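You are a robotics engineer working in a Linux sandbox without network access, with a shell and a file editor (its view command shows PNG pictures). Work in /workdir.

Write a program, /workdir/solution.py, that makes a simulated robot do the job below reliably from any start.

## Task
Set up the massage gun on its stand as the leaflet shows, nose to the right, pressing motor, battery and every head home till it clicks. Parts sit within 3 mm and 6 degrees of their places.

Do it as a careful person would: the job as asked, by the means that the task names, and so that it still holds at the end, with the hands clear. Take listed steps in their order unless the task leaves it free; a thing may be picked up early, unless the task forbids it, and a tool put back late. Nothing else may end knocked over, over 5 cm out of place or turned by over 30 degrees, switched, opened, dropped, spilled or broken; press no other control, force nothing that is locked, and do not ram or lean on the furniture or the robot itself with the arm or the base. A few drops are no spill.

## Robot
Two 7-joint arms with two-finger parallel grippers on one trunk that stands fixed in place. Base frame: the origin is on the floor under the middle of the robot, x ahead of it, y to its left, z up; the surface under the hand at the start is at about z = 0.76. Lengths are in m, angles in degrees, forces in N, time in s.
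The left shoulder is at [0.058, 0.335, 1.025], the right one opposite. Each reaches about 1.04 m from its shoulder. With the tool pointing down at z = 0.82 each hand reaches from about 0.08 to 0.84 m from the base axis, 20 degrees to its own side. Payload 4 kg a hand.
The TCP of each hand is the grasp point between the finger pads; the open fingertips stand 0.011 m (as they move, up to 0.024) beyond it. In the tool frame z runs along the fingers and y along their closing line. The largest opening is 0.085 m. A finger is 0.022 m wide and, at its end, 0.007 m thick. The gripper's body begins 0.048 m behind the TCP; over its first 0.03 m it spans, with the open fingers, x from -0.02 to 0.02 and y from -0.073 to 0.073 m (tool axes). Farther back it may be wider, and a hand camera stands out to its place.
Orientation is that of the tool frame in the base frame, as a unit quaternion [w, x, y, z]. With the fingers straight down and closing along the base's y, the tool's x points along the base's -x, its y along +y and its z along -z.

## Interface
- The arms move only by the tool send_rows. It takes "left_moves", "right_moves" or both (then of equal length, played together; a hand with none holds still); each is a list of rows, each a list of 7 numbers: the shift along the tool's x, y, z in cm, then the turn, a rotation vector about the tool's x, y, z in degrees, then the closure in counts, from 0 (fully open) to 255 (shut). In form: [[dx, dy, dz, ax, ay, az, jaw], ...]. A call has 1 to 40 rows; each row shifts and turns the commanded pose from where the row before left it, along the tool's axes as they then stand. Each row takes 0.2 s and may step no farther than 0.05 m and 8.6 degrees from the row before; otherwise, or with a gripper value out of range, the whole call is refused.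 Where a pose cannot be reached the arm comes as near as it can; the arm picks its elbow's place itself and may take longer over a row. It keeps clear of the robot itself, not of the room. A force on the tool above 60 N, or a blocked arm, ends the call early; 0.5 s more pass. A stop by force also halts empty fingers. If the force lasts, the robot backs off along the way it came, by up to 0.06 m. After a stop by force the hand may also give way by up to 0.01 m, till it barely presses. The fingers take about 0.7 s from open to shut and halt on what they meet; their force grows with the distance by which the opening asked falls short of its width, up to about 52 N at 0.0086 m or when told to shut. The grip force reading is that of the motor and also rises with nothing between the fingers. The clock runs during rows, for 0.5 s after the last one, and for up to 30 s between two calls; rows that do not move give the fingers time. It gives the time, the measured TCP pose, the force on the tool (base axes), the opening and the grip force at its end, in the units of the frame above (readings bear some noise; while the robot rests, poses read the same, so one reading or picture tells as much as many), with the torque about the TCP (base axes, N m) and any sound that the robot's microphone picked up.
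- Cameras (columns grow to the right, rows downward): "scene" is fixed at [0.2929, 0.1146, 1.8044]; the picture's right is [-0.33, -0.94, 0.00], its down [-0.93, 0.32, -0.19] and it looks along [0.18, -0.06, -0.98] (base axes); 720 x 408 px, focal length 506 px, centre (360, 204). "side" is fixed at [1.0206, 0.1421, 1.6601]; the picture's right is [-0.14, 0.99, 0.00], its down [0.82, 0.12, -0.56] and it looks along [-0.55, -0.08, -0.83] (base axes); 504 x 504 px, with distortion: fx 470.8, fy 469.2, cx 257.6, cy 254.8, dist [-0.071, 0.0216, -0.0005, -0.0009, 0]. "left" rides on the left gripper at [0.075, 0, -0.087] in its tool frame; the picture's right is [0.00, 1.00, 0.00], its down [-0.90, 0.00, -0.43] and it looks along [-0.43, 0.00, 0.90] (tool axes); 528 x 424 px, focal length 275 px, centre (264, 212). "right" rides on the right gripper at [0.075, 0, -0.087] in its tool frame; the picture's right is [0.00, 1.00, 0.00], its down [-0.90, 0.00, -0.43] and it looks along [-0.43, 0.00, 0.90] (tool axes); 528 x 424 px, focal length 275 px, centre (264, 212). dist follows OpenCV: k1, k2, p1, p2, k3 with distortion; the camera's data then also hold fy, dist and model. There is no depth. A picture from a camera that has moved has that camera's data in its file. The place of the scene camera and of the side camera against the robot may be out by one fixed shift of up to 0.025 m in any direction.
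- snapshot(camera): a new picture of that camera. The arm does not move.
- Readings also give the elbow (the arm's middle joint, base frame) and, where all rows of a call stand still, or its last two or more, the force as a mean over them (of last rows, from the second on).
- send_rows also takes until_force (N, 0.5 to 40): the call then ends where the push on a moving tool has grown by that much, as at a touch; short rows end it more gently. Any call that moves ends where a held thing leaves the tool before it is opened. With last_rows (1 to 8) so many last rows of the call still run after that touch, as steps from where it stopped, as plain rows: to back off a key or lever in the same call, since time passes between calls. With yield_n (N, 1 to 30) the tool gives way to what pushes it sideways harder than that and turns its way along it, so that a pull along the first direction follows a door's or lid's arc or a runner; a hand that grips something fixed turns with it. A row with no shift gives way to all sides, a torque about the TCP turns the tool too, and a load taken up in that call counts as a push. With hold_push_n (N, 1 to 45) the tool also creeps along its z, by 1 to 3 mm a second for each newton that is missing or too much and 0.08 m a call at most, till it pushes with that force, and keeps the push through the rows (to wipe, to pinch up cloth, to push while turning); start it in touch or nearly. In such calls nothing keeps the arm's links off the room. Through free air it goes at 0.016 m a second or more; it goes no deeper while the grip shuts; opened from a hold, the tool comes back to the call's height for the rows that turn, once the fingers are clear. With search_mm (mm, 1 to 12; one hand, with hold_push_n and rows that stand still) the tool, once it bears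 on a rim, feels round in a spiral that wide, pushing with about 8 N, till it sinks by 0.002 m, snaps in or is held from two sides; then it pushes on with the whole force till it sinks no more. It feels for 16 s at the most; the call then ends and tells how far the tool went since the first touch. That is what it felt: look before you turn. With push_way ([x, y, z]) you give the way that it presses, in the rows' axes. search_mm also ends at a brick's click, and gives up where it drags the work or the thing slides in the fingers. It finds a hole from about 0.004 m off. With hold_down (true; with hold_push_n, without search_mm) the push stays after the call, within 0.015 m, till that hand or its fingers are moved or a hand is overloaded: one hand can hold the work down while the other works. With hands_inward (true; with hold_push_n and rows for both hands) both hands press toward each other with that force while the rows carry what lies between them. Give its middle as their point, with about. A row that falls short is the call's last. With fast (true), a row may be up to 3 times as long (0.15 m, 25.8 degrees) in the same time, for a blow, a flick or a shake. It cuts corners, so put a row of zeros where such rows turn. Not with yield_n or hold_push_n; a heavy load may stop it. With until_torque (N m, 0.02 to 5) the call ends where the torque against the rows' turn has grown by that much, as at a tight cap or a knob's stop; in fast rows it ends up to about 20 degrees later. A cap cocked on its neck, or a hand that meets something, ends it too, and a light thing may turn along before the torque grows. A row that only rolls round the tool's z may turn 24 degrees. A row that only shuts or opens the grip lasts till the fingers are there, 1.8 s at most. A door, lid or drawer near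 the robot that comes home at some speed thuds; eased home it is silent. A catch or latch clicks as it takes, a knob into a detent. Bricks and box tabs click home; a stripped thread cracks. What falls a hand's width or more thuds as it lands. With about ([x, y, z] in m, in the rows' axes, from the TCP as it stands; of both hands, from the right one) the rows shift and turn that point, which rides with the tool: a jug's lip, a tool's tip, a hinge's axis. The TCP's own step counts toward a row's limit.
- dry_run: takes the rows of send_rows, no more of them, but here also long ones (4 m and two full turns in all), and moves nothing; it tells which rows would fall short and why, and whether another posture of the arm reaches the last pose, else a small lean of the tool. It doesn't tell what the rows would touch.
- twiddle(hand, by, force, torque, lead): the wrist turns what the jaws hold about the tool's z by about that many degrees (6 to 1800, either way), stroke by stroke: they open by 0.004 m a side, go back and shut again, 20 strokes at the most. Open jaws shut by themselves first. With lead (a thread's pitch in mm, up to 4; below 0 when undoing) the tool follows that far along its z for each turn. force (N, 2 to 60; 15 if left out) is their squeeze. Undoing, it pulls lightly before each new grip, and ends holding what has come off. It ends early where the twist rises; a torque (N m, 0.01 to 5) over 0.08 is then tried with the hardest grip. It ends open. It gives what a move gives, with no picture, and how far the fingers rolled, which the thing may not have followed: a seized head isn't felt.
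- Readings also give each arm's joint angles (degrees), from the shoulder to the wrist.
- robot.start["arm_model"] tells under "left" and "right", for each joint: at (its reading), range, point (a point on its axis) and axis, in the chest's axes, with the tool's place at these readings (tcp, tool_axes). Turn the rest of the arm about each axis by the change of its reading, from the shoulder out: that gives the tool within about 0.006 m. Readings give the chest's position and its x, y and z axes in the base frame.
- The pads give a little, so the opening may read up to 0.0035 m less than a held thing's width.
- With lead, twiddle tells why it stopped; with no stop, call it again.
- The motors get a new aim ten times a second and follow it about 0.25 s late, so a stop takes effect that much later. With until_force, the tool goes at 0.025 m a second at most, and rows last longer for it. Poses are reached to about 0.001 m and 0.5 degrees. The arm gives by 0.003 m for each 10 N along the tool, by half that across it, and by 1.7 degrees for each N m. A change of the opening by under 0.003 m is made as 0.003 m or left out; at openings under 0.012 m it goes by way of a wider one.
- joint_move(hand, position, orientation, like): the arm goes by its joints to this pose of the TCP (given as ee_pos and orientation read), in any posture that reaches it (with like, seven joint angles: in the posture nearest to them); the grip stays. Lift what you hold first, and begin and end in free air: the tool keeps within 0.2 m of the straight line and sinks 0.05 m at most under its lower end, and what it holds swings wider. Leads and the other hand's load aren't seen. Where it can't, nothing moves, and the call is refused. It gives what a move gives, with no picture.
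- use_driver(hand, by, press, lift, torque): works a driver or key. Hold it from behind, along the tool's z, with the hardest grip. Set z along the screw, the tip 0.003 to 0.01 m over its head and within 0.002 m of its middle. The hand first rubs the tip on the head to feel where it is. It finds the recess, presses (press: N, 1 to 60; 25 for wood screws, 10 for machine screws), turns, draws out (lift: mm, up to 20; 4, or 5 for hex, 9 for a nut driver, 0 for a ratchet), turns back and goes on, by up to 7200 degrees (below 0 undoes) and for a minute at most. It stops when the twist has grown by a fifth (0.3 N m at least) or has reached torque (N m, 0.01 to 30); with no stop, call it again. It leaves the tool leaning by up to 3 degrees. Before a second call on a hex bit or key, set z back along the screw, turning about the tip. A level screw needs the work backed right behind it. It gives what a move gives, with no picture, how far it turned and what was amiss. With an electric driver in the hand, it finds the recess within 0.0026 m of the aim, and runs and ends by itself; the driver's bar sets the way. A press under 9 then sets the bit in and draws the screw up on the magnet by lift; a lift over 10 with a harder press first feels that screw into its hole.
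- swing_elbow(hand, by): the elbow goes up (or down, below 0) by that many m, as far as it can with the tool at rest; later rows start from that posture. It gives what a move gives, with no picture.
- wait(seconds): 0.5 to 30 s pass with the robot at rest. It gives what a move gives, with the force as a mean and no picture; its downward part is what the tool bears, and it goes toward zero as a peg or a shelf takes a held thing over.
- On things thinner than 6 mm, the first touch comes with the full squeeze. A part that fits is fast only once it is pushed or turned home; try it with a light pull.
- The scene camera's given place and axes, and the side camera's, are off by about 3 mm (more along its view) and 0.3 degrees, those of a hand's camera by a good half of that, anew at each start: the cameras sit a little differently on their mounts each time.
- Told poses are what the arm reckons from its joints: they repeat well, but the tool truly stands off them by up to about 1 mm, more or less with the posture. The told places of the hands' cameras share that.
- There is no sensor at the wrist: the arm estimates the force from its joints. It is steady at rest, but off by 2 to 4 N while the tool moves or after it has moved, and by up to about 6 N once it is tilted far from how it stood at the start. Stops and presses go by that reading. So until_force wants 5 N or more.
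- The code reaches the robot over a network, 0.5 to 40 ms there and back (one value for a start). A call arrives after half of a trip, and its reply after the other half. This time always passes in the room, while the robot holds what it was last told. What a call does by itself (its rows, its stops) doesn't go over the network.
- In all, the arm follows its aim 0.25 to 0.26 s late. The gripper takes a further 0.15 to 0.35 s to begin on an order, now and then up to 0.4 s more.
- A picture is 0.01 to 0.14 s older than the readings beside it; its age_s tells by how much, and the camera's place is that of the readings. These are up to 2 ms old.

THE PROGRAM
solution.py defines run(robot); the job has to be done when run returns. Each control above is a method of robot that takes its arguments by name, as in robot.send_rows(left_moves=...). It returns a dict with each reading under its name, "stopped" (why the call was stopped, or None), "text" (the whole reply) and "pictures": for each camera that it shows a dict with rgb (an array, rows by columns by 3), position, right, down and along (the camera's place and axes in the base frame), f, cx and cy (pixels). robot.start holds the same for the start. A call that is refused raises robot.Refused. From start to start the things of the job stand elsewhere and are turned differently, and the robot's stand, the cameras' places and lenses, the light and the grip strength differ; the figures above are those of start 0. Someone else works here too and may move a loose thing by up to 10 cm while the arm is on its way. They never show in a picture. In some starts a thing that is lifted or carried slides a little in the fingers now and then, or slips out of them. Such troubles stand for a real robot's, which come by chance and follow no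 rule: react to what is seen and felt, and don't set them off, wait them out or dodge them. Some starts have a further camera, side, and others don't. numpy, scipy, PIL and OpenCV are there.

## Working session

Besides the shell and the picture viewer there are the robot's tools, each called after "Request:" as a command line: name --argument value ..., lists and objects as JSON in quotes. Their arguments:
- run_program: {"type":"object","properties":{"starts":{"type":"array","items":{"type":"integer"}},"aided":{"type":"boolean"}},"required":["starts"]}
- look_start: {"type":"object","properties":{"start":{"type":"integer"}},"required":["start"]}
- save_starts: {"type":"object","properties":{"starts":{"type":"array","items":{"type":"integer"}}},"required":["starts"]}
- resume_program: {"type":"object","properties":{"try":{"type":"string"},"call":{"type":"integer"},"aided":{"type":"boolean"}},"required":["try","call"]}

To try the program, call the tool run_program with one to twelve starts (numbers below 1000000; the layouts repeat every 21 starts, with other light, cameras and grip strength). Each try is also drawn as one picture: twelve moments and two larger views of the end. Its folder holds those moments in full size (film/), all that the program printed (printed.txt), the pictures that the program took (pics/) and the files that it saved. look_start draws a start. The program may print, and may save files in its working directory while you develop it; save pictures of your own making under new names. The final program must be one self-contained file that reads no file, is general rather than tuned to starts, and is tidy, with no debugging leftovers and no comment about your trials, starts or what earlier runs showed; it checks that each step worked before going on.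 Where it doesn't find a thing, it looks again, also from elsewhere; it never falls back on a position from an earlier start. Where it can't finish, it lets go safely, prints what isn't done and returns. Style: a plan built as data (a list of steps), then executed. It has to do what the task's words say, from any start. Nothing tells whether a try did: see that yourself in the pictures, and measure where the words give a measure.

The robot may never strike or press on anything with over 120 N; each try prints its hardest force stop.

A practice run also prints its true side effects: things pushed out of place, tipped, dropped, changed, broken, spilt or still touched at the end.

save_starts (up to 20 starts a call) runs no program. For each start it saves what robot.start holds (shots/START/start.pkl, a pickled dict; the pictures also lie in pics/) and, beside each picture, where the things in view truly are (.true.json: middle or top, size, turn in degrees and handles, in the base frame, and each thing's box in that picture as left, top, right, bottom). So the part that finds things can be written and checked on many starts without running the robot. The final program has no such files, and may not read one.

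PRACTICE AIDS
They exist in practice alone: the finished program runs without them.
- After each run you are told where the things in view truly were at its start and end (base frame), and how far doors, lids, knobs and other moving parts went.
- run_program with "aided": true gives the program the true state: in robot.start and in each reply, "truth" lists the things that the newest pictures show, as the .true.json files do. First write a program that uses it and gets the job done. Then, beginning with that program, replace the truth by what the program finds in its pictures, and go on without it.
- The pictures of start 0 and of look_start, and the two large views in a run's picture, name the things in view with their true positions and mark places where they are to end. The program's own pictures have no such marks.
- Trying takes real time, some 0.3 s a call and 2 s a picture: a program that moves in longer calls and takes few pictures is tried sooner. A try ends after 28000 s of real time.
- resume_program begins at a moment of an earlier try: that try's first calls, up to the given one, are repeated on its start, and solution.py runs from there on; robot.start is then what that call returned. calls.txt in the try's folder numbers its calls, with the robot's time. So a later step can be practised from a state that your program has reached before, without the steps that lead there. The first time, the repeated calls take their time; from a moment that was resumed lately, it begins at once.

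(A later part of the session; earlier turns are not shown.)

```bash
cd /workdir; sed -n 12,75p runs/011_start15/notes.txt | cut -c1-170; echo; grep -n -E "press|pre s|heard" runs/011_start7/notes.txt | cut -c1-130 | head -50
```

```text
[32 77s 72r] !! it took too many moves
[41 90s 81r] locate battery q0.69 err[-0.17 -0.62 -1.13] tilt0.1/0
[41 90s 81r] locate flat q0.90 err[-0.44 -0.16 -0.73] tilt0.5/0
[41 90s 81r] locate bullet q0.69 err[ 0.06 -0.82 -0.61] tilt92.6/92
[41 90s 81r] next_move battery direct r0.1 p0 z42 w38+20
[48 100s 89r] grasp battery w38.0 F[ 1.1 -0.5 -0.2] off[-0.42  0.24  0.29]
[58 114s 103r] measure battery n2 q0.60 host0.72 chg 0.7mm 0.4deg off[-0.74  0.12 60.7 ] 0.5deg
[63 118s 110r] measure battery n2 q0.55 host0.69 chg 0.6mm 0.1deg off[-0.69  0.5  34.67] 0.1deg
[64 119s 111r]   pre short31.2 lat0.4 ang0.1 F0.0 [0. 0. 0.] w38.0
[65 119s 118r]    * send_rows stopped in row 16 (right hand): the force on the tool changed by as much as was asked; the commanded pose now lies on the row's line, as far
[65 123s 118r]   press 9 short6.3 lat0.3 ang0.1 F-1.2 [ 0.8 -0.3 -1.2] w38.0
[66 123s 124r]    * send_rows stopped in row 12 (right hand): the force on the tool changed by as much as was asked; the commanded pose now lies on the row's line, as far
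[66 126s 124r]   press 20 short0.2 lat0.2 ang0.1 F2.2 [-0.3  0.   2.2] w38.0
[73 133s 131r] measure battery n2 q0.71 host0.70 chg 1.3mm 0.9deg off[0.45 0.69 0.02] 0.9deg
[73 133s 131r] insert None
[73 133s 131r] !! it took too many moves
[84 146s 140r] locate handle q0.52 err[-0.27 -0.69 -0.11] tilt0.1/0
[84 146s 140r] locate flat q0.62 err[ 0.56 -1.21 -1.27] tilt1.0/0
[84 146s 140r] locate fork q0.70 err[-0.53 -0.78  0.2 ] tilt0.1/0
[84 146s 140r] next_move handle direct l0.2 p0 z82 w42+20
[93 162s 152r] grasp handle w41.6 F[-1.  -0.1  0.2] off[ 0.05 -0.38  0.26]
[105 181s 173r] measure handle n2 q0.57 host0.81 chg 0.6mm 0.3deg off[-0.43 -0.12 60.23] 0.4deg
[110 185s 178r] measure handle n2 q0.55 host0.80 chg 0.6mm 0.2deg off[-0.27  0.04 34.03] 0.3deg
[111 186s 179r]   pre short30.8 lat0.5 ang0.3 F0.0 [0. 0. 0.] w41.6
[112 186s 185r]    * send_rows stopped in row 20 (left hand): the force on the tool changed by as much as was asked; the commanded pose now lies on the row's line, as far
[112 190s 185r]   press 9 short0.2 lat0.8 ang0.2 F0.1 [-0.4 -0.4  0.1] w41.6
[119 197s 193r] measure handle n2 q0.55 host0.80 chg 0.6mm 0.2deg off[-0.95  0.48 -0.06] 0.3deg
[119 197s 193r] insert None
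[119 197s 193r] !! it took too many moves
[126 205s 206r] locate motor q0.29 err[  0.61 -10.35  -0.47] tilt1.7/0
[126 205s 209r] locate wedge q0.48 err[ 0.96  0.75 -1.91] tilt0.3/0
[126 205s 210r] locate cushion q0.45 err[ 2.12 -2.28 -2.27] tilt6.6/0
[126 205s 211r] next_move motor direct l0.3 p0 z26 w52+20
[134 228s 229r] grasp motor w51.5 F[-0.6 -1.6 -1.4] off[-0.14 -0.36 -0.1 ]
[144 243s 246r] measure motor n2 q0.50 host0.60 chg 0.8mm 3.1deg off[ 0.29 -2.23 60.5 ] 3.6deg
[149 248s 251r] measure motor n2 q0.48 host0.69 chg 0.6mm 0.3deg off[-0.    0.55 20.02] 0.2deg
[150 248s 252r]   pre short16.6 lat0.5 ang0.2 F0.0 [0. 0. 0.] w51.5
[151 248s 257r]    * send_rows stopped in row 11 (left hand): the force on the tool changed by as much as was asked; the commanded pose now lies on the row's line, as far
[151 251s 257r]   press 9 short2.6 lat0.7 ang0.2 F3.7 [-0.2 -0.1  3.7] w51.5
[152 251s 261r]    * send_rows stopped in row 9 (left hand): the force on the tool changed by as much as was asked; the commanded pose now lies on the row's line, as far 
[152 254s 261r]   press 20 short2.2 lat0.3 ang0.5 F3.4 [-1.3 -0.5  3.4] w51.5
[153 254s 268r]    * send_rows stopped in row 14 (left hand): the force on the tool changed by as much as was asked; the commanded pose now lies on the row's line, as far
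[153 257s 268r]   press 30 short-0.6 lat2.9 ang1.3 F3.1 [-1.3 -0.1  3.1] w51.2
[160 264s 277r] measure motor n2 q0.43 host0.88 chg 3.9mm 2.9deg off[ 2.87 -2.59  0.29] 1.5deg
[160 264s 277r] !! the motor doesn't sit in its place
[166 272s 284r] locate motor q0.49 err[  1.38 -10.55  -0.25] tilt2.6/0
[166 272s 284r] next_move motor direct l0.2 p0 z26 w52+20
[174 284s 295r] grasp motor w51.5 F[ 1.1 -0.6  0.7] off[0.01 0.15 0.06]
[183 299s 316r] measure motor n2 q0.47 host0.03 chg 0.7mm 3.5deg off[ 0.11 -1.84 60.69] 3.3deg
[184 299s 320r]    * send_rows stopped in row 9 (left hand): the force on the tool changed by as much as was asked; the commanded pose now lies on the row's line, as far 
[188 304s 325r] measure motor n2 q0.46 host0.23 chg 0.2mm 0.2deg off[ 0.9  -2.18 26.07] 0.6deg
[189 305s 326r]   pre short26.1 lat1.0 ang0.4 F0.0 [0. 0. 0.] w51.5
[190 305s 329r]    * send_rows stopped in row 5 (left hand): the force on the tool changed by as much as was asked; the commanded pose now lies on the row's line, as far 
[190 306s 329r]   press 9 short25.9 lat0.1 ang0.2 F-12.5 [  2.6   1.4 -12.5] w51.5
[192 307s 334r]    * send_rows stopped in row 2 (left hand): the force on the tool changed by as much as was asked; the commanded pose now lies on the row's line, as far 
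[196 310s 338r] measure motor n2 q0.46 host0.24 chg 0.6mm 0.5deg off[ 1.58 -2.42 26.28] 0.5deg
[197 311s 340r]   pre short26.1 lat1.2 ang0.5 F0.0 [0. 0. 0.] w51.5
[198 311s 343r]    * send_rows stopped in row 5 (left hand): the force on the tool changed by as much as was asked; the commanded pose now lies on the row's line, as far 
[198 313s 343r]   press 9 short26.0 lat0.6 ang0.3 F-11.6 [  3.6   0.3 -11.6] w51.5
[200 314s 347r]    * send_rows stopped in row 2 (left hand): the force on the tool changed by as much as was asked; the commanded pose now lies on the row's line, as far 
[204 317s 351r] measure motor n2 q0.45 host0.24 chg 0.6mm 1.4deg off[ 1.88 -2.32 26.48] 0.9deg
[205 318s 353r]   pre short26.4 lat1.2 ang0.4 F0.0 [0. 0. 0.] w51.5
[206 318s 355r]    * send_rows stopped in row 5 (left hand): the force on the tool changed by as much as was asked; the commanded pose now lies on the row's line, as far 
[206 319s 355r]   press 9 short26.2 lat0.6 ang0.3 F-11.2 [  1.5   0.5 -11.2] w51.5

19:[60 122s 113r]   pre short31.4 lat0.4 ang0.1 F0.0 [0. 0. 0.] w38.0
21:[61 125s 120r]   press 9 short8.6 lat1.6 ang0.5 F-1.0 [ 0.7  2.8 -1. ] w38.0
22:[62 125s 125r]    * send_rows stopped in row 11 (right hand): the force on the tool changed by as much as was asked; the comman
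23:[62 128s 125r]   press 20 short0.5 lat1.5 ang0.4 F1.9 [-0.2  2.5  1.9] w38.0
30:[84 156s 154r]    * send_rows None ['heard: pop']
33:[98 173s 174r]   pre short31.2 lat0.1 ang0.4 F0.0 [0. 0. 0.] w38.0
35:[99 176s 182r]   press 9 short8.0 lat0.4 ang0.2 F-0.2 [ 1.9  0.1 -0.2] w38.0
36:[100 176s 189r]    * send_rows stopped in row 12 (right hand): the force on the tool changed by as much as was asked; the comma
37:[100 179s 189r]   press 20 short0.2 lat0.3 ang0.1 F0.5 [0.7 0.  0.5] w38.0
50:[150 244s 259r]   pre short31.0 lat1.0 ang0.2 F0.0 [0. 0. 0.] w41.6
52:[151 247s 264r]   press 9 short17.8 lat0.5 ang0.2 F0.5 [0.6 0.5 0.5] w41.6
54:[152 249s 269r]   press 20 short17.7 lat0.1 ang0.6 F0.0 [1.3 0.2 0. ] w41.6
56:[153 252s 275r]   press 30 short16.9 lat2.6 ang0.4 F2.9 [0.1 1.2 2.9] w41.6
58:[154 257s 285r]   press 40 short10.0 lat18.3 ang1.5 F0.4 [-0.2  1.   0.4] w41.6
97:[377 668s 702r]   pre short23.0 lat0.9 ang0.2 F0.0 [0. 0. 0.] w34.8
99:[378 672s 708r]   press 9 short5.2 lat0.7 ang0.4 F-0.1 [ 0.6  0.2 -0.1] w34.8
100:[379 672s 715r]    * send_rows stopped in row 12 (left hand): the force on the tool changed by as much as was asked; the comma
101:[379 674s 715r]   press 20 short-0.1 lat0.5 ang0.4 F-0.1 [-0.2  0.4 -0.1] w34.8
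114:[420 730s 768r]   pre short22.8 lat0.2 ang0.3 F0.0 [0. 0. 0.] w23.6
116:[421 732s 773r]   press 9 short11.8 lat0.9 ang0.3 F1.5 [-1.2  0.2  1.5] w23.6
118:[422 735s 778r]   press 20 short5.0 lat1.1 ang0.2 F2.2 [-0.3  0.9  2.2] w23.6
119:[423 735s 784r]    * send_rows stopped in row 14 (left hand): the force on the tool changed by as much as was asked; the comma
120:[423 738s 784r]   press 30 short0.2 lat0.6 ang0.4 F2.9 [-1.   1.5  2.9] w23.6
131:[463 795s 835r]   pre short22.9 lat0.3 ang0.3 F0.0 [0. 0. 0.] w20.7
133:[464 798s 840r]   press 9 short8.2 lat0.2 ang0.3 F-4.2 [ 1.4 -0.3 -4.2] w20.7
135:[465 801s 846r]   press 20 short3.5 lat0.7 ang0.3 F1.1 [ 1.3 -0.1  1.1] w20.7
136:[466 801s 852r]    * send_rows stopped in row 14 (left hand): the force on the tool changed by as much as was asked; the comma
137:[466 804s 852r]   press 30 short-0.5 lat0.3 ang0.4 F3.3 [1.2 0.5 3.3] w20.7
168:[643 1154s 1229r]   pre short22.9 lat0.6 ang0.2 F0.0 [0. 0. 0.] w35.5
170:[644 1157s 1235r]   press 9 short11.6 lat0.4 ang0.1 F-0.1 [-2.1  0.9 -0.1] w35.5
172:[645 1160s 1243r]   press 20 short4.5 lat0.2 ang0.2 F0.1 [-1.5  0.2  0.1] w35.5
173:[646 1160s 1252r]    * send_rows stopped in row 15 (left hand): the force on the tool changed by as much as was asked; the com
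174:[646 1163s 1252r]   press 30 short0.2 lat0.2 ang0.2 F1.1 [-1.6 -0.3  1.1] w35.5
231:[850 1545s 1773r]   pre short23.7 lat0.2 ang0.3 F0.0 [0. 0. 0.] w21.7
233:[851 1548s 1781r]   press 9 short6.2 lat0.3 ang0.2 F0.2 [-0.2  0.5  0.2] w21.7
235:[852 1550s 1787r]   press 20 short4.1 lat0.4 ang0.1 F1.2 [-1.  -0.3  1.2] w21.7
236:[853 1550s 1795r]    * send_rows stopped in row 14 (right hand): the force on the tool changed by as much as was asked; the co
237:[853 1554s 1795r]   press 30 short0.3 lat0.4 ang0.2 F0.4 [ 0.2 -0.2  0.4] w21.7
250:[925 1662s 1915r]   pre short22.5 lat0.5 ang0.2 F0.0 [0. 0. 0.] w37.6
252:[926 1664s 1919r]   press 9 short17.1 lat0.0 ang0.3 F0.8 [-1.3  0.9  0.8] w37.6
254:[933 1669s 1930r]   pre short23.3 lat0.7 ang0.3 F0.0 [0. 0. 0.] w37.6
256:[934 1672s 1936r]   press 9 short11.8 lat0.9 ang0.3 F0.6 [-1.2 -0.1  0.6] w37.6
258:[935 1674s 1942r]   press 20 short4.7 lat0.9 ang0.4 F1.6 [ 0.6 -1.2  1.6] w37.6
259:[936 1674s 1948r]    * send_rows stopped in row 15 (right hand): the force on the tool changed by as much as was asked; the co
260:[936 1678s 1948r]   press 30 short-0.0 lat0.5 ang0.5 F0.8 [-0.4 -0.3  0.8] w37.6
```

```bash
cd /workdir && wc -l src/* dev/* && cat mk.sh && cat src/a_geometry.py src/b_models.py
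```

```text
   199 src/a_geometry.py
   307 src/b_models.py
   401 src/c_vision.py
   241 src/d_rig.py
   234 src/e_grasp.py
   164 src/f_eyes.py
   275 src/g_job.py
    38 dev/col.py
    46 dev/collect.py
    15 dev/collect2.py
    17 dev/e1.py
    49 dev/e2.py
    40 dev/e3.py
    38 dev/e4.py
    60 dev/e5.py
    25 dev/fake.py
    26 dev/kin.py
    53 dev/lib0.py
    48 dev/off.py
    58 dev/shape.py
    19 dev/t1.py
    25 dev/t10.py
    21 dev/t11.py
     5 dev/t2.py
    24 dev/t3.py
    18 dev/t4.py
    11 dev/t5.py
    14 dev/t6.py
    15 dev/t7.py
    16 dev/t8.py
    10 dev/t9.py
    45 dev/trace.py
    41 dev/wrap.py
  2598 total
#!/bin/bash
# mk.sh [extra dev files...] : builds solution.py
cd /workdir
python3 - "$@" <<'P'
import sys,glob
parts=[open(f).read().rstrip('\n') for f in sorted(glob.glob('src/[a-z]_*.py'))]
s='\n\n\n'.join(parts)+'\n'
for f in sys.argv[1:]: s+=open(f).read()
open('solution.py','w').write(s)
compile(s,'solution.py','exec')
P
wc -l solution.py
"""Sets up the massage gun and its heads on their stand, as the leaflet shows.

Things are modelled as convex pieces. Their poses are found by fitting the
pieces' outlines to the hand cameras' pictures, and the same pieces serve to
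plan grasps and paths that touch nothing. The job itself is the list PLAN.
"""
import functools
import itertools
from collections import namedtuple

import cv2
import numpy as np
from scipy.spatial import ConvexHull
from scipy.spatial.transform import Rotation

MM = 0.001
TABLE_Z = 0.76
X, Y, Z = np.eye(3)
SIDES = ("left", "right")


class Trouble(Exception):
    """An attempt failed in a way that a new look and a new attempt may mend."""


# ---------------------------------------------------------------- geometry

def unit(v):
    v = np.asarray(v, float)
    return v / np.linalg.norm(v, axis=-1, keepdims=True)


def pose_of(rotation, position):
    pose = np.eye(4)
    pose[:3, :3], pose[:3, 3] = rotation, position
    return pose


def shift(offset):
    return pose_of(np.eye(3), offset)


def turn(axis, degrees):
    return pose_of(Rotation.from_rotvec(unit(axis) * np.radians(degrees)).as_matrix(), 0)


def frame(z, x_hint, position):
    """The pose whose z axis is given and whose x axis lies nearest to the hint."""
    z = unit(z)
    x = unit(x_hint - z * (z @ x_hint))
    return pose_of(np.column_stack([x, np.cross(z, x), z]), position)


def twist(vector):
    """The pose made of a shift (first three numbers) and a rotation vector."""
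    return pose_of(Rotation.from_rotvec(vector[3:]).as_matrix(), vector[:3])


def twist_of(pose):
    return np.r_[pose[:3, 3], Rotation.from_matrix(pose[:3, :3]).as_rotvec()]


def moved(pose, points):
    """Points as seen from outside a pose, or from outside each of a stack of poses."""
    points = np.asarray(points, float)
    if pose.ndim == 2:
        return points @ pose[:3, :3].T + pose[:3, 3]
    return points @ pose[:, :3, :3].transpose(0, 2, 1) + pose[:, None, :3, 3]


def angle_between(a, b):
    return np.degrees(np.arccos(np.clip(np.sum(unit(a) * unit(b), axis=-1), -1, 1)))


def direction(azimuth, elevation):
    a, e = np.radians(azimuth), np.radians(elevation)
    return np.array([np.cos(a) * np.cos(e), np.sin(a) * np.cos(e), np.sin(e)])


inverse = np.linalg.inv


def within(points, low, high, margin):
    """Which points lie in a box or less than a margin outside it."""
    x, y, z = (np.abs(points[:, i] - (low[i] + high[i]) / 2) < (high[i] - low[i]) / 2 + margin for i in range(3))
    return x & y & z


class Solid:
    """A convex piece of one paint, spanned by points given in mm."""

    def __init__(self, points, paint=None):
        points = np.asarray(points, float) * MM
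        hull = ConvexHull(points)
        self.paint = paint
        self.points = points[hull.vertices]
        self.facets = points[hull.simplices]
        planes = np.unique(hull.equations.round(6), axis=0)
        self.normals, self.offsets = planes[:, :3], planes[:, 3]
        self.low, self.high = self.points.min(0), self.points.max(0)
        self.centre = (self.low + self.high) / 2
        self.radius = np.linalg.norm(self.points - self.centre, axis=1).max()

    def skin(self, spacing):
        """Points all over the surface, about `spacing` apart, corners first."""
        points = [self.points]
        for corners in self.facets:
            n = int(np.linalg.norm(corners - np.roll(corners, 1, 0), axis=1).max() / spacing * 1.5) + 1
            i, j = np.triu_indices(n + 1)
            points.append(np.column_stack([i, j - i, n - j]) / n @ corners)
        points = np.vstack(points)
        cells = np.round((points - self.centre) / spacing).astype(int)
        return points[np.unique(cells, axis=0, return_index=True)[1]]

    def entry(self, eye, rays):
        """How far along each ray from the eye the piece begins (infinite for a miss)."""
        slope = rays @ self.normals.T
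        with np.errstate(divide="ignore", invalid="ignore"):
            cut = -(self.normals @ eye + self.offsets) / slope
        enter = np.where(slope < 0, cut, 0).max(1)
        leave = np.where(slope >= 0, cut, np.inf).min(1)
        return np.where(enter < leave, enter, np.inf)


def block(xs, ys, zs, paint=None):
    return Solid(list(itertools.product(xs, ys, zs)), paint)


def lathe(profile, paint=None, pose=np.eye(4), squash=1.0, sides=32):
    """A round piece from (radius, height) pairs; the pose's position is in mm."""
    angles = np.arange(sides) * 2 * np.pi / sides
    stretch = 1 + (np.pi / sides) ** 2 / 3
    points = [(r * stretch * np.cos(a), r * stretch * squash * np.sin(a), z)
              for r, z in profile for a in angles]
    return Solid(moved(pose, points), paint)


def dome(radius, centre, half_height, start=0, steps=6):
    """The profile of an ellipsoid, from the latitude `start` up to its pole."""
    return [(radius * np.cos(a), centre + half_height * np.sin(a))
            for a in np.radians(np.linspace(start, 90, steps + 1))]


class Body:
    """A rigid thing made of convex pieces."""

    def __init__(self, name, solids, pose=None):
        self.name, self.solids, self.pose = name, solids, pose
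        self.low = np.min([s.low for s in solids], axis=0)
        self.high = np.max([s.high for s in solids], axis=0)
        self.middle = (self.low + self.high) / 2
        self.corners = np.vstack([s.points for s in solids])

    def at(self, pose):
        return Body(self.name, self.solids, pose)

    def centre(self):
        return moved(self.pose, self.middle)

    def bounds(self):
        corners = moved(self.pose, list(itertools.product(*zip(self.low, self.high))))
        return corners.min(0), corners.max(0)

    def gaps(self, points, reach):
        """A lower bound of each point's distance; beyond `reach` it isn't worked out."""
        gaps = np.full(len(points), np.inf)
        near = np.flatnonzero(within(points, *self.bounds, reach))
        local = (points[near] - self.pose[:3, 3]) @ self.pose[:3, :3]
        for solid in self.solids if len(near) else []:
            close = within(local, solid.low, solid.high, reach)
            if close.any():
                gap = (solid.normals @ local[close].T + solid.offsets[:, None]).max(0)
                gaps[near[close]] = np.minimum(gaps[near[close]], gap)
        return gaps

    def entries(self, eye, rays):
        """For each piece, how far along each ray it begins."""
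        eye, rays = moved(inverse(self.pose), eye), rays @ self.pose[:3, :3]
        entries = np.full((len(self.solids), len(rays)), np.inf)
        for i, solid in enumerate(self.solids):
            towards = solid.centre - eye
            near = towards @ towards - (rays @ towards) ** 2 < solid.radius ** 2
            if near.any():
                entries[i, near] = solid.entry(eye, rays[near])
        return entries


def clearance(bodies, points, reach=0.02):
    """The least distance, up to `reach`, from each of a stack of point sets to the bodies."""
    flat = points.reshape(-1, 3)
    gaps = np.full(len(flat), float(reach))
    low, high = np.array([(column.min() - reach, column.max() + reach) for column in flat.T]).T
    for body in bodies:
        if (body.bounds[0] < high).all() and (body.bounds[1] > low).all():
            gaps = np.minimum(gaps, body.gaps(flat, reach))
    return gaps.reshape(points.shape[:-1]).min(-1)


# ------------------------------------------------- the things, sizes in mm

ALONG_X = turn(Y, 90)
HEADS = {"flat": "blue", "bullet": "red", "fork": "green",
         "wedge": "yellow", "thumb": "orange", "cushion": "white"}
RINGS = {name: (-125 + 50 * i, -35) for i, name in enumerate(HEADS)}
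WELLS = {"handle": (-40, 35, 21.3), "battery": (105, 35, 19.3)}
HOLDERS = [(210, 0), (290, 0), (290, -80), (-210, 0), (-290, 0), (-210, 75), (-290, 75)]
PEG = (-264, -78)
STAND_HEIGHT, BOARD_HEIGHT = 32, 14
SHOULDER = 112
NOSE = (80, 0, 40)


def disc(x, y, z, radius, paint):
    return lathe([(radius, z - 0.2), (radius, z)], paint, shift([x, y, 0]))


def stand_solids():
    solids = [block((-151.7, 151.7), (-71.7, 71.7), (0, STAND_HEIGHT), "grey")]
    for name, (x, y) in RINGS.items():
        solids += [disc(x, y, STAND_HEIGHT + 0.2, 18.5, HEADS[name]),
                   disc(x, y, STAND_HEIGHT + 0.4, 8.3, "black")]
    return solids + [disc(x, y, STAND_HEIGHT + 0.2, r, "black") for x, y, r in WELLS.values()]


def board_solids():
    top = (BOARD_HEIGHT, 38)
    return [block((-330, 330), (-110, 110), (0, BOARD_HEIGHT), "wood"),
            block((185, 315), (-18, 18), top, "wood"), block((265, 315), (-98, -62), top, "wood"),
            block((-315, -185), (-18, 18), top, "wood"), block((-315, -185), (57, 93), top, "wood"),
            lathe([(22, BOARD_HEIGHT), (22, 26)], "wood", shift([*PEG, 0])),
            lathe([(15, 26), (15, 38)], "wood", shift([*PEG, 0]))]


def rounded(levels, paint):
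    """A piece with round corners from (half length, half width, corner radius, height) levels."""
    return Solid([(sx * (x - r + r * np.cos(a)), sy * (y - r + r * np.sin(a)), z) for x, y, r, z in levels
                  for sx in (-1, 1) for sy in (-1, 1) for a in np.linspace(0, np.pi / 2, 5)], paint)


def box_solids():
    return [rounded([(116, 78, 26, 0), (127, 89, 28, 160)], "cream"),
            rounded([(136, 98, 36, 160), (136, 98, 36, 177)], "cream"),
            block((-153, 153), (-40, 40), (132, 170))]


def leaflet_solids():
    return [Solid([(x, y, z) for x in (-210, 210) for y, z in ((-96, 0), (0, 265), (96, 0))], "cream")]


def head_solids(name):
    paint = HEADS.get(name, "black")
    stem = [lathe([(6.5, 0), (8, 1.5), (8, 18)], "black"), lathe([(12, 18), (12, 34)], paint)]
    if name == "fork":
        prong = [(6, 46)] + dome(6, 64.6, 6, steps=3)
        yoke = [(15.7, 6.7, 2.5, 34), (17.8, 8.8, 3.5, 36.3), (17.8, 8.8, 3.5, 44.6), (15.7, 6.7, 2.5, 46.8)]
        return stem + [rounded(yoke, paint)] + [lathe(prong, paint, shift([x, 0, 0]), sides=16) for x in (-11.5, 11.5)]
    if name == "wedge":
        return stem + [rounded([(17, 11.1, 1.5, 35), (17, 3.2, 1.5, 67.2)], paint)]
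    profile = {
        "flat": [(12, 34), (18.9, 42), (18.9, 54), (17.4, 55.8)],
        "bullet": [(11, 34), (11, 52.5), (9.9, 60), (6.7, 69), (3.9, 72.5), (0, 73.8)],
        "thumb": [(12, 34), (13.3, 42), (14, 50), (13.4, 57), (10.2, 63.5), (7, 66.5), (0, 68)],
        "cushion": [(18, 33.5), (18, 58), (10, 60)],
        "ball": dome(23, 53, 23, -60, 10),
    }[name]
    return stem + [lathe(profile, paint, squash=0.76 if name == "thumb" else 1)]


def motor_solids():
    axis = shift([0, 0, NOSE[2]]) @ ALONG_X
    return [lathe([(20, 0), (20, 24)], "black"),
            lathe([(23.8, -52), (26, -49.8), (26, 30)], "steel", axis), lathe([(26.2, 30), (26.2, 35)], "blue", axis),
            lathe([(26, 35), (26, 42.4), (16, 58.3)], "steel", axis),
            lathe([(13.8, 58.3), (13.8, NOSE[0])], "steel", axis),
            lathe([(8.2, NOSE[0]), (8.2, NOSE[0] + 0.2)], "black", axis)]


def part_solids(name):
    """A part's pieces; z is its axis, with the end that goes in at 0, and x is its wide way."""
    if name == "battery":
        return [lathe([(17, 0), (18.9, 2), (18.9, 50)], "black"), lathe([(18.9, 50), (18.9, 70.5), (17.8, 71.6)], "teal")]
    if name == "handle":
        return [lathe([(19.3, 0), (20.8, 1.5), (20.8, SHOULDER)], "black"),
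                lathe([(15, SHOULDER), (15, 122.6), (13.6, 124)], "silver")]
    return motor_solids() if name == "motor" else head_solids(name)


# A hold is a place for the pads: its pose in the part, the turns about the part's axis and the
# tilts about the closing line at which the jaws can close on it, its width, how unwelcome it is,
# and whether it is firm enough to press the part home with.
Hold = namedtuple("Hold", "pose spins tilts width cost firm")
ANY_WAY, WIDE_WAY, THIN_WAY = tuple(range(0, 360, 15)), (90, 270), (0, 180)


def hold(height, spins, width, cost=0.0, roll=0, tilts=range(-135, 136, 15)):
    return Hold(shift(height * MM * Z) @ turn(X, roll), spins, tilts, width * MM, cost, True)


def by_faces(low, high, cost, spins=ANY_WAY, tilts=(0,), off_axis=0):
    """Holds in which the jaws close along the part's axis."""
    holds = [hold((low + high) / 2, spins, high - low, cost, roll, tilts) for roll in (90, -90)]
    return [spot._replace(pose=spot.pose @ shift(off_axis * MM * Z), firm=False) for spot in holds]


# paint, patch: what marks a part out and where; symmetry: the turn about its axis after which it
# looks the same (0 if it is round); rests: how it lies when it has fallen over.
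Kind = namedtuple("Kind", "paint patch symmetry rests holds")
NECK = [hold(27, ANY_WAY, 24, 0.5), hold(21, ANY_WAY, 24, 0.6), hold(6, ANY_WAY, 16, 1.0)]
PARTS = {
    "battery": Kind("teal", (0, 0, 61), 0, [turn(X, 90)],
                    [hold(56, ANY_WAY, 37.8), hold(44, ANY_WAY, 37.8), hold(30, ANY_WAY, 37.8),
                     hold(14, ANY_WAY, 37.8, 0.4), *by_faces(0, 71.6, 0.6)]),
    "handle": Kind("silver", (0, 0, 121), 0, [turn(X, 90)],
                   [hold(96, ANY_WAY, 41.6), hold(75, ANY_WAY, 41.6), hold(40, ANY_WAY, 41.6, 0.3)]),
    "motor": Kind("silver", (5, 0, 45), 360, [turn(X, 102), turn(X, -102)],
                  [hold(40, THIN_WAY, 52, abs(roll) / 80, roll) for roll in (0, 15, -15, 30, -30, 60, -60, 90, -90)]),
    "ball": Kind("black", (0, 0, 53), 0, [turn(X, 73)], [hold(53, ANY_WAY, 45.6), *NECK]),
    "flat": Kind("blue", (0, 0, 44), 0, [turn(X, 75)],
                 [hold(48, ANY_WAY, 37.8), *NECK, *by_faces(0, 55.8, 0.6), *by_faces(35.6, 55.8, 1.2, off_axis=15.5)]),
    "bullet": Kind("red", (0, 0, 44), 0, [turn(X, 92)],
                   [hold(46, ANY_WAY, 22), hold(40, ANY_WAY, 24, 0.2), hold(52, ANY_WAY, 22, 0.3),
                    *NECK, *by_faces(0, 73.8, 0.9)]),
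    "fork": Kind("green", (0, 0, 42), 180, [turn(X, 100), turn(X, 76)],
                 [hold(50, WIDE_WAY, 35.6), hold(42, WIDE_WAY, 35.6, 0.1), hold(60, WIDE_WAY, 35, 0.2),
                  hold(46, THIN_WAY, 17.6, 0.4), *NECK, *by_faces(0, 70.6, 1.0, THIN_WAY, (0, 15, -15))]),
    "wedge": Kind("yellow", (0, 0, 44), 180, [turn(X, 103)],
                  [hold(48, WIDE_WAY, 34), hold(56, WIDE_WAY, 34, 0.1), hold(31, THIN_WAY, 24, 0.6), *NECK]),
    "thumb": Kind("orange", (0, 0, 44), 180, [turn(X, 93)],
                  [hold(50, WIDE_WAY, 28), hold(50, THIN_WAY, 21.3), *NECK, *by_faces(0, 68, 0.9)]),
    "cushion": Kind("white", (0, 0, 48), 0, [turn(X, 90)], [hold(47, ANY_WAY, 36), *NECK, *by_faces(0, 61, 0.6)]),
}
# What each part goes into or onto, and how deep in mm.
SOCKETS = {"battery": ("stand", 26), "handle": ("stand", 26), "motor": ("handle", 12), "ball": ("motor", 18),
           **{name: ("stand", 18) for name in HEADS}}


def place_of(name, world):
    """The pose in which a part belongs."""
    host, depth = world[SOCKETS[name][0]].pose, SOCKETS[name][1]
    if name == "motor":
        return frame(host[:3, 2], world["stand"].pose[:3, 0], moved(host, SHOULDER * MM * Z))
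    if name == "ball":
        return host @ shift((np.array(NOSE) - depth * X) * MM) @ ALONG_X
    x, y = RINGS[name] if name in RINGS else WELLS[name][:2]
    return host @ shift(np.array([x, y, STAND_HEIGHT - depth]) * MM)


def nearest_alike(goal, part):
    """Of the poses that look the same as the goal, the one nearest to the part's."""
    symmetry = PARTS[part.name].symmetry
    if not symmetry:
        return frame(goal[:3, 2], part.pose[:3, 0], goal[:3, 3])
    return max((goal @ turn(Z, angle) for angle in range(0, 360, symmetry)),
               key=lambda pose: pose[:3, 0] @ part.pose[:3, 0])


# ------------------------------------------------------------- the robot

WIDEST = 0.0852
WIDTH_PER_COUNT = 0.000333
WRIST_TO_TCP = 0.309
CAMERA_MOUNT = frame([-0.4305, 0, 0.9026], Y, [0.075, 0, -0.087])
HAND_SOLIDS = [
    Solid([(x, s * y, z) for x in (-20, 20) for s in (-1, 1) for y, z in ((20, -46), (42, -80), (38, -100))]),
    lathe([(38, -230), (38, -90)], sides=12),
    block((37, 97), (-14, 14), (-116, -82)),
    block((-57, -37), (-22, 22), (-117, -80)),
    block((35, 84), (-50, 50), (-163, -139)),
    lathe([(55, -365), (55, -255), (44, -170)], sides=12),
]
HAND_SKIN = np.vstack([solid.skin(spacing * MM) for solid, spacing
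                       in zip(HAND_SOLIDS, (14, 20, 12, 14, 16, 36))])


def fingertip(width):
    """How far the fingertips stand beyond the TCP at an opening."""
    return np.sqrt(0.05715 ** 2 - (width / 2 - 0.0055) ** 2) - 0.0329


def finger_solids(width):
    """The pad, the finger and the links behind it, for both sides."""
    half, tip = width / 2 / MM, fingertip(width) / MM
    closure = 1 - width / WIDEST
    outlines = [
        [(7, half, tip), (7, half + 7, tip), (11, half, tip - 4), (11, half + 7, tip - 4),
         (11, half, tip - 38), (11, half + 7, tip - 38)],
        [(8, half + 7, tip - 5), (8, half + 12, tip - 7), (9, half + 14, tip - 14),
         (9, half + 7, tip - 40), (9, half + 15, tip - 40)],
        [(20, half + 2, tip - 44), (20, half + 13, tip - 39), (14, half + 31, tip - 48),
         (14, 69 - 7 * closure, -87 + 24 * closure), (20, 8, -77), (14, 32, -92)],
    ]
    return [Solid([(sx * x, sy * y, z) for x, y, z in outline for sx in (-1, 1)])
            for outline in outlines for sy in (-1, 1)]


@functools.lru_cache(maxsize=None)
def hand_model(width_mm):
    """A hand's pieces at an opening, points on its fingers, and points all over it."""
    fingers = finger_solids(width_mm * MM)
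    tips = np.vstack([solid.skin(5 * MM) for solid in fingers[:4]])
    links = np.vstack([solid.skin(13 * MM) for solid in fingers[4:]])
    return fingers + HAND_SOLIDS, tips, np.vstack([links, HAND_SKIN])


def hand_clearance(bodies, tools, width, reach=0.02):
    """The room around a hand at a stack of poses; all but the fingers count 3 mm thicker."""
    _, tips, rest = hand_model(round(width / MM))
    return np.minimum(clearance(bodies, moved(tools, tips), reach),
                      clearance(bodies, moved(tools, rest), reach + 3 * MM) - 3 * MM)


def spin(axis, angles):
    """Rotation matrices about one axis for an array of angles in radians."""
    cross = np.array([[0, -axis[2], axis[1]], [axis[2], 0, -axis[0]], [-axis[1], axis[0], 0]])
    angles = np.asarray(angles)[..., None, None]
    return np.eye(3) + np.sin(angles) * cross + (1 - np.cos(angles)) * (cross @ cross)


class Arm:
    """The kinematics of one arm; postures are joint angles in radians."""

    def __init__(self, model, chest):
        self.rest = np.radians(model["at"])
        self.limits = np.radians(model["range"])
        self.pivots = np.array(model["point"]) + chest
        self.axes = unit(model["axis"])
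        self.tool = pose_of(Rotation.from_matrix(np.transpose(model["tool_axes"])).as_matrix(),
                            np.array(model["tcp"]) + chest)
        tools, pivots, axes = self.forward(np.zeros((1, 7)))
        self.signs = np.sign(axes[0].sum(1))
        self.upright = tools[0, :3, :3]
        self.shoulder = pivots[0, 1]
        self.upper, self.fore = np.linalg.norm(pivots[0, [3, 5]] - pivots[0, [1, 3]], axis=1)

    def forward(self, postures):
        """Tool poses, and each joint's pivot and axis, for a stack of postures."""
        pose = np.tile(np.eye(4), (len(postures), 1, 1))
        pivots, axes = [], []
        for i in range(7):
            pivots.append(pose[:, :3, :3] @ self.pivots[i] + pose[:, :3, 3])
            axes.append(pose[:, :3, :3] @ self.axes[i])
            joint = np.tile(np.eye(4), (len(postures), 1, 1))
            joint[:, :3, :3] = spin(self.axes[i], postures[:, i] - self.rest[i])
            joint[:, :3, 3] = self.pivots[i] - joint[:, :3, :3] @ self.pivots[i]
            pose = pose @ joint
        return pose @ self.tool, np.stack(pivots, 1), np.stack(axes, 1)

    def postures(self, tools):
        """Rough postures for a stack of tool poses, by elbow place and flip, and their strain."""
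        swivels = np.radians(np.arange(-75, 76, 15))
        span = tools[:, :3, 3] - WRIST_TO_TCP * tools[:, :3, 2] - self.shoulder
        length = np.linalg.norm(span, axis=1)[:, None, None]
        along = span[:, None] / length
        across = unit(np.cross(along, Z) + 1e-9)
        outward = np.cos(swivels)[:, None] * np.cross(across, along) + np.sin(swivels)[:, None] * across
        cosine = np.clip((length ** 2 + self.upper ** 2 - self.fore ** 2) / (2 * length * self.upper), -1, 1)
        upper = cosine * along + np.sqrt(1 - cosine ** 2) * outward
        a1, a2 = np.arctan2(upper[..., 1], upper[..., 0]), np.arccos(np.clip(upper[..., 2], -1, 1))
        rotation = spin(Z, a1) @ spin(Y, a2)
        fore = np.einsum("nkij,nki->nkj", rotation, unit(span[:, None] - self.upper * upper))
        a3, a4 = np.arctan2(fore[..., 1], fore[..., 0]), np.arccos(np.clip(fore[..., 2], -1, 1))
        rotation = rotation @ spin(Z, a3) @ spin(Y, a4)
        wrist = rotation.swapaxes(-1, -2) @ (tools[:, :3, :3] @ self.upright.T)[:, None]
        angles = np.stack([a1, a2, a3, a4, np.arctan2(wrist[..., 1, 2], wrist[..., 0, 2]),
                           np.arccos(np.clip(wrist[..., 2, 2], -1, 1)),
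                           np.arctan2(wrist[..., 2, 1], -wrist[..., 2, 0])], axis=-1)
        flipped = angles * [1, 1, 1, 1, 1, -1, 1] + np.pi * np.array([0, 0, 0, 0, 1, 0, 1])
        postures = (np.concatenate([angles, flipped], axis=1) * self.signs + np.pi) % (2 * np.pi) - np.pi
        room = np.degrees(np.minimum(postures - self.limits[:, 0], self.limits[:, 1] - postures))
        room[..., 3] -= 8
        strain = (np.maximum(0, 1 - room / 30) ** 2).sum(-1) * 2 + 0.4 * np.tile(swivels, 2) ** 2
        strain += np.maximum(0, 1 - np.abs(np.degrees(postures[..., 5])) / 20)
        return postures, np.where(room.min(-1) > 6, strain, np.inf)

    def solve(self, tool, posture):
        """The posture near the given one that reaches a tool pose exactly, or None."""
        for _ in range(30):
            reached, pivots, axes = (v[0] for v in self.forward(posture[None]))
            error = np.r_[tool[:3, 3] - reached[:3, 3], 0.3 * twist_of(tool @ inverse(reached))[3:]]
            if np.linalg.norm(error) < 1e-4:
                return posture
            jacobian = np.vstack([np.cross(axes, reached[:3, 3] - pivots).T, 0.3 * axes.T])
            step = jacobian.T @ np.linalg.solve(jacobian @ jacobian.T + 1e-5 * np.eye(6), error)
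            posture = np.clip(posture + step * min(1, 0.25 / np.abs(step).max()),
                              self.limits[:, 0] + 0.04, self.limits[:, 1] - 0.04)
        return None

    def bones(self, postures):
        """Points along the middle of the upper arm and the forearm."""
        pivots = self.forward(postures)[1]
        share = np.linspace(0, 1, 9)[:, None]
        return np.concatenate([pivots[:, [a]] * (1 - share) + pivots[:, [b]] * share
                               for a, b in ((1, 3), (3, 5))], axis=1)[:, 3:]

    def links(self, posture):
        """The upper arm and the forearm as bodies."""
        pivots = self.forward(posture[None])[1][0]
        links = []
        for start, end in ((pivots[1], pivots[3]), (pivots[3], pivots[5])):
            length = np.linalg.norm(end - start) / MM
            tube = lathe([(35, -55), (60, -25), (60, length + 25), (35, length + 55)], sides=8)
            links.append(Body("arm", [tube], frame(end - start, Y + 0.01 * X, start)))
        return links
```

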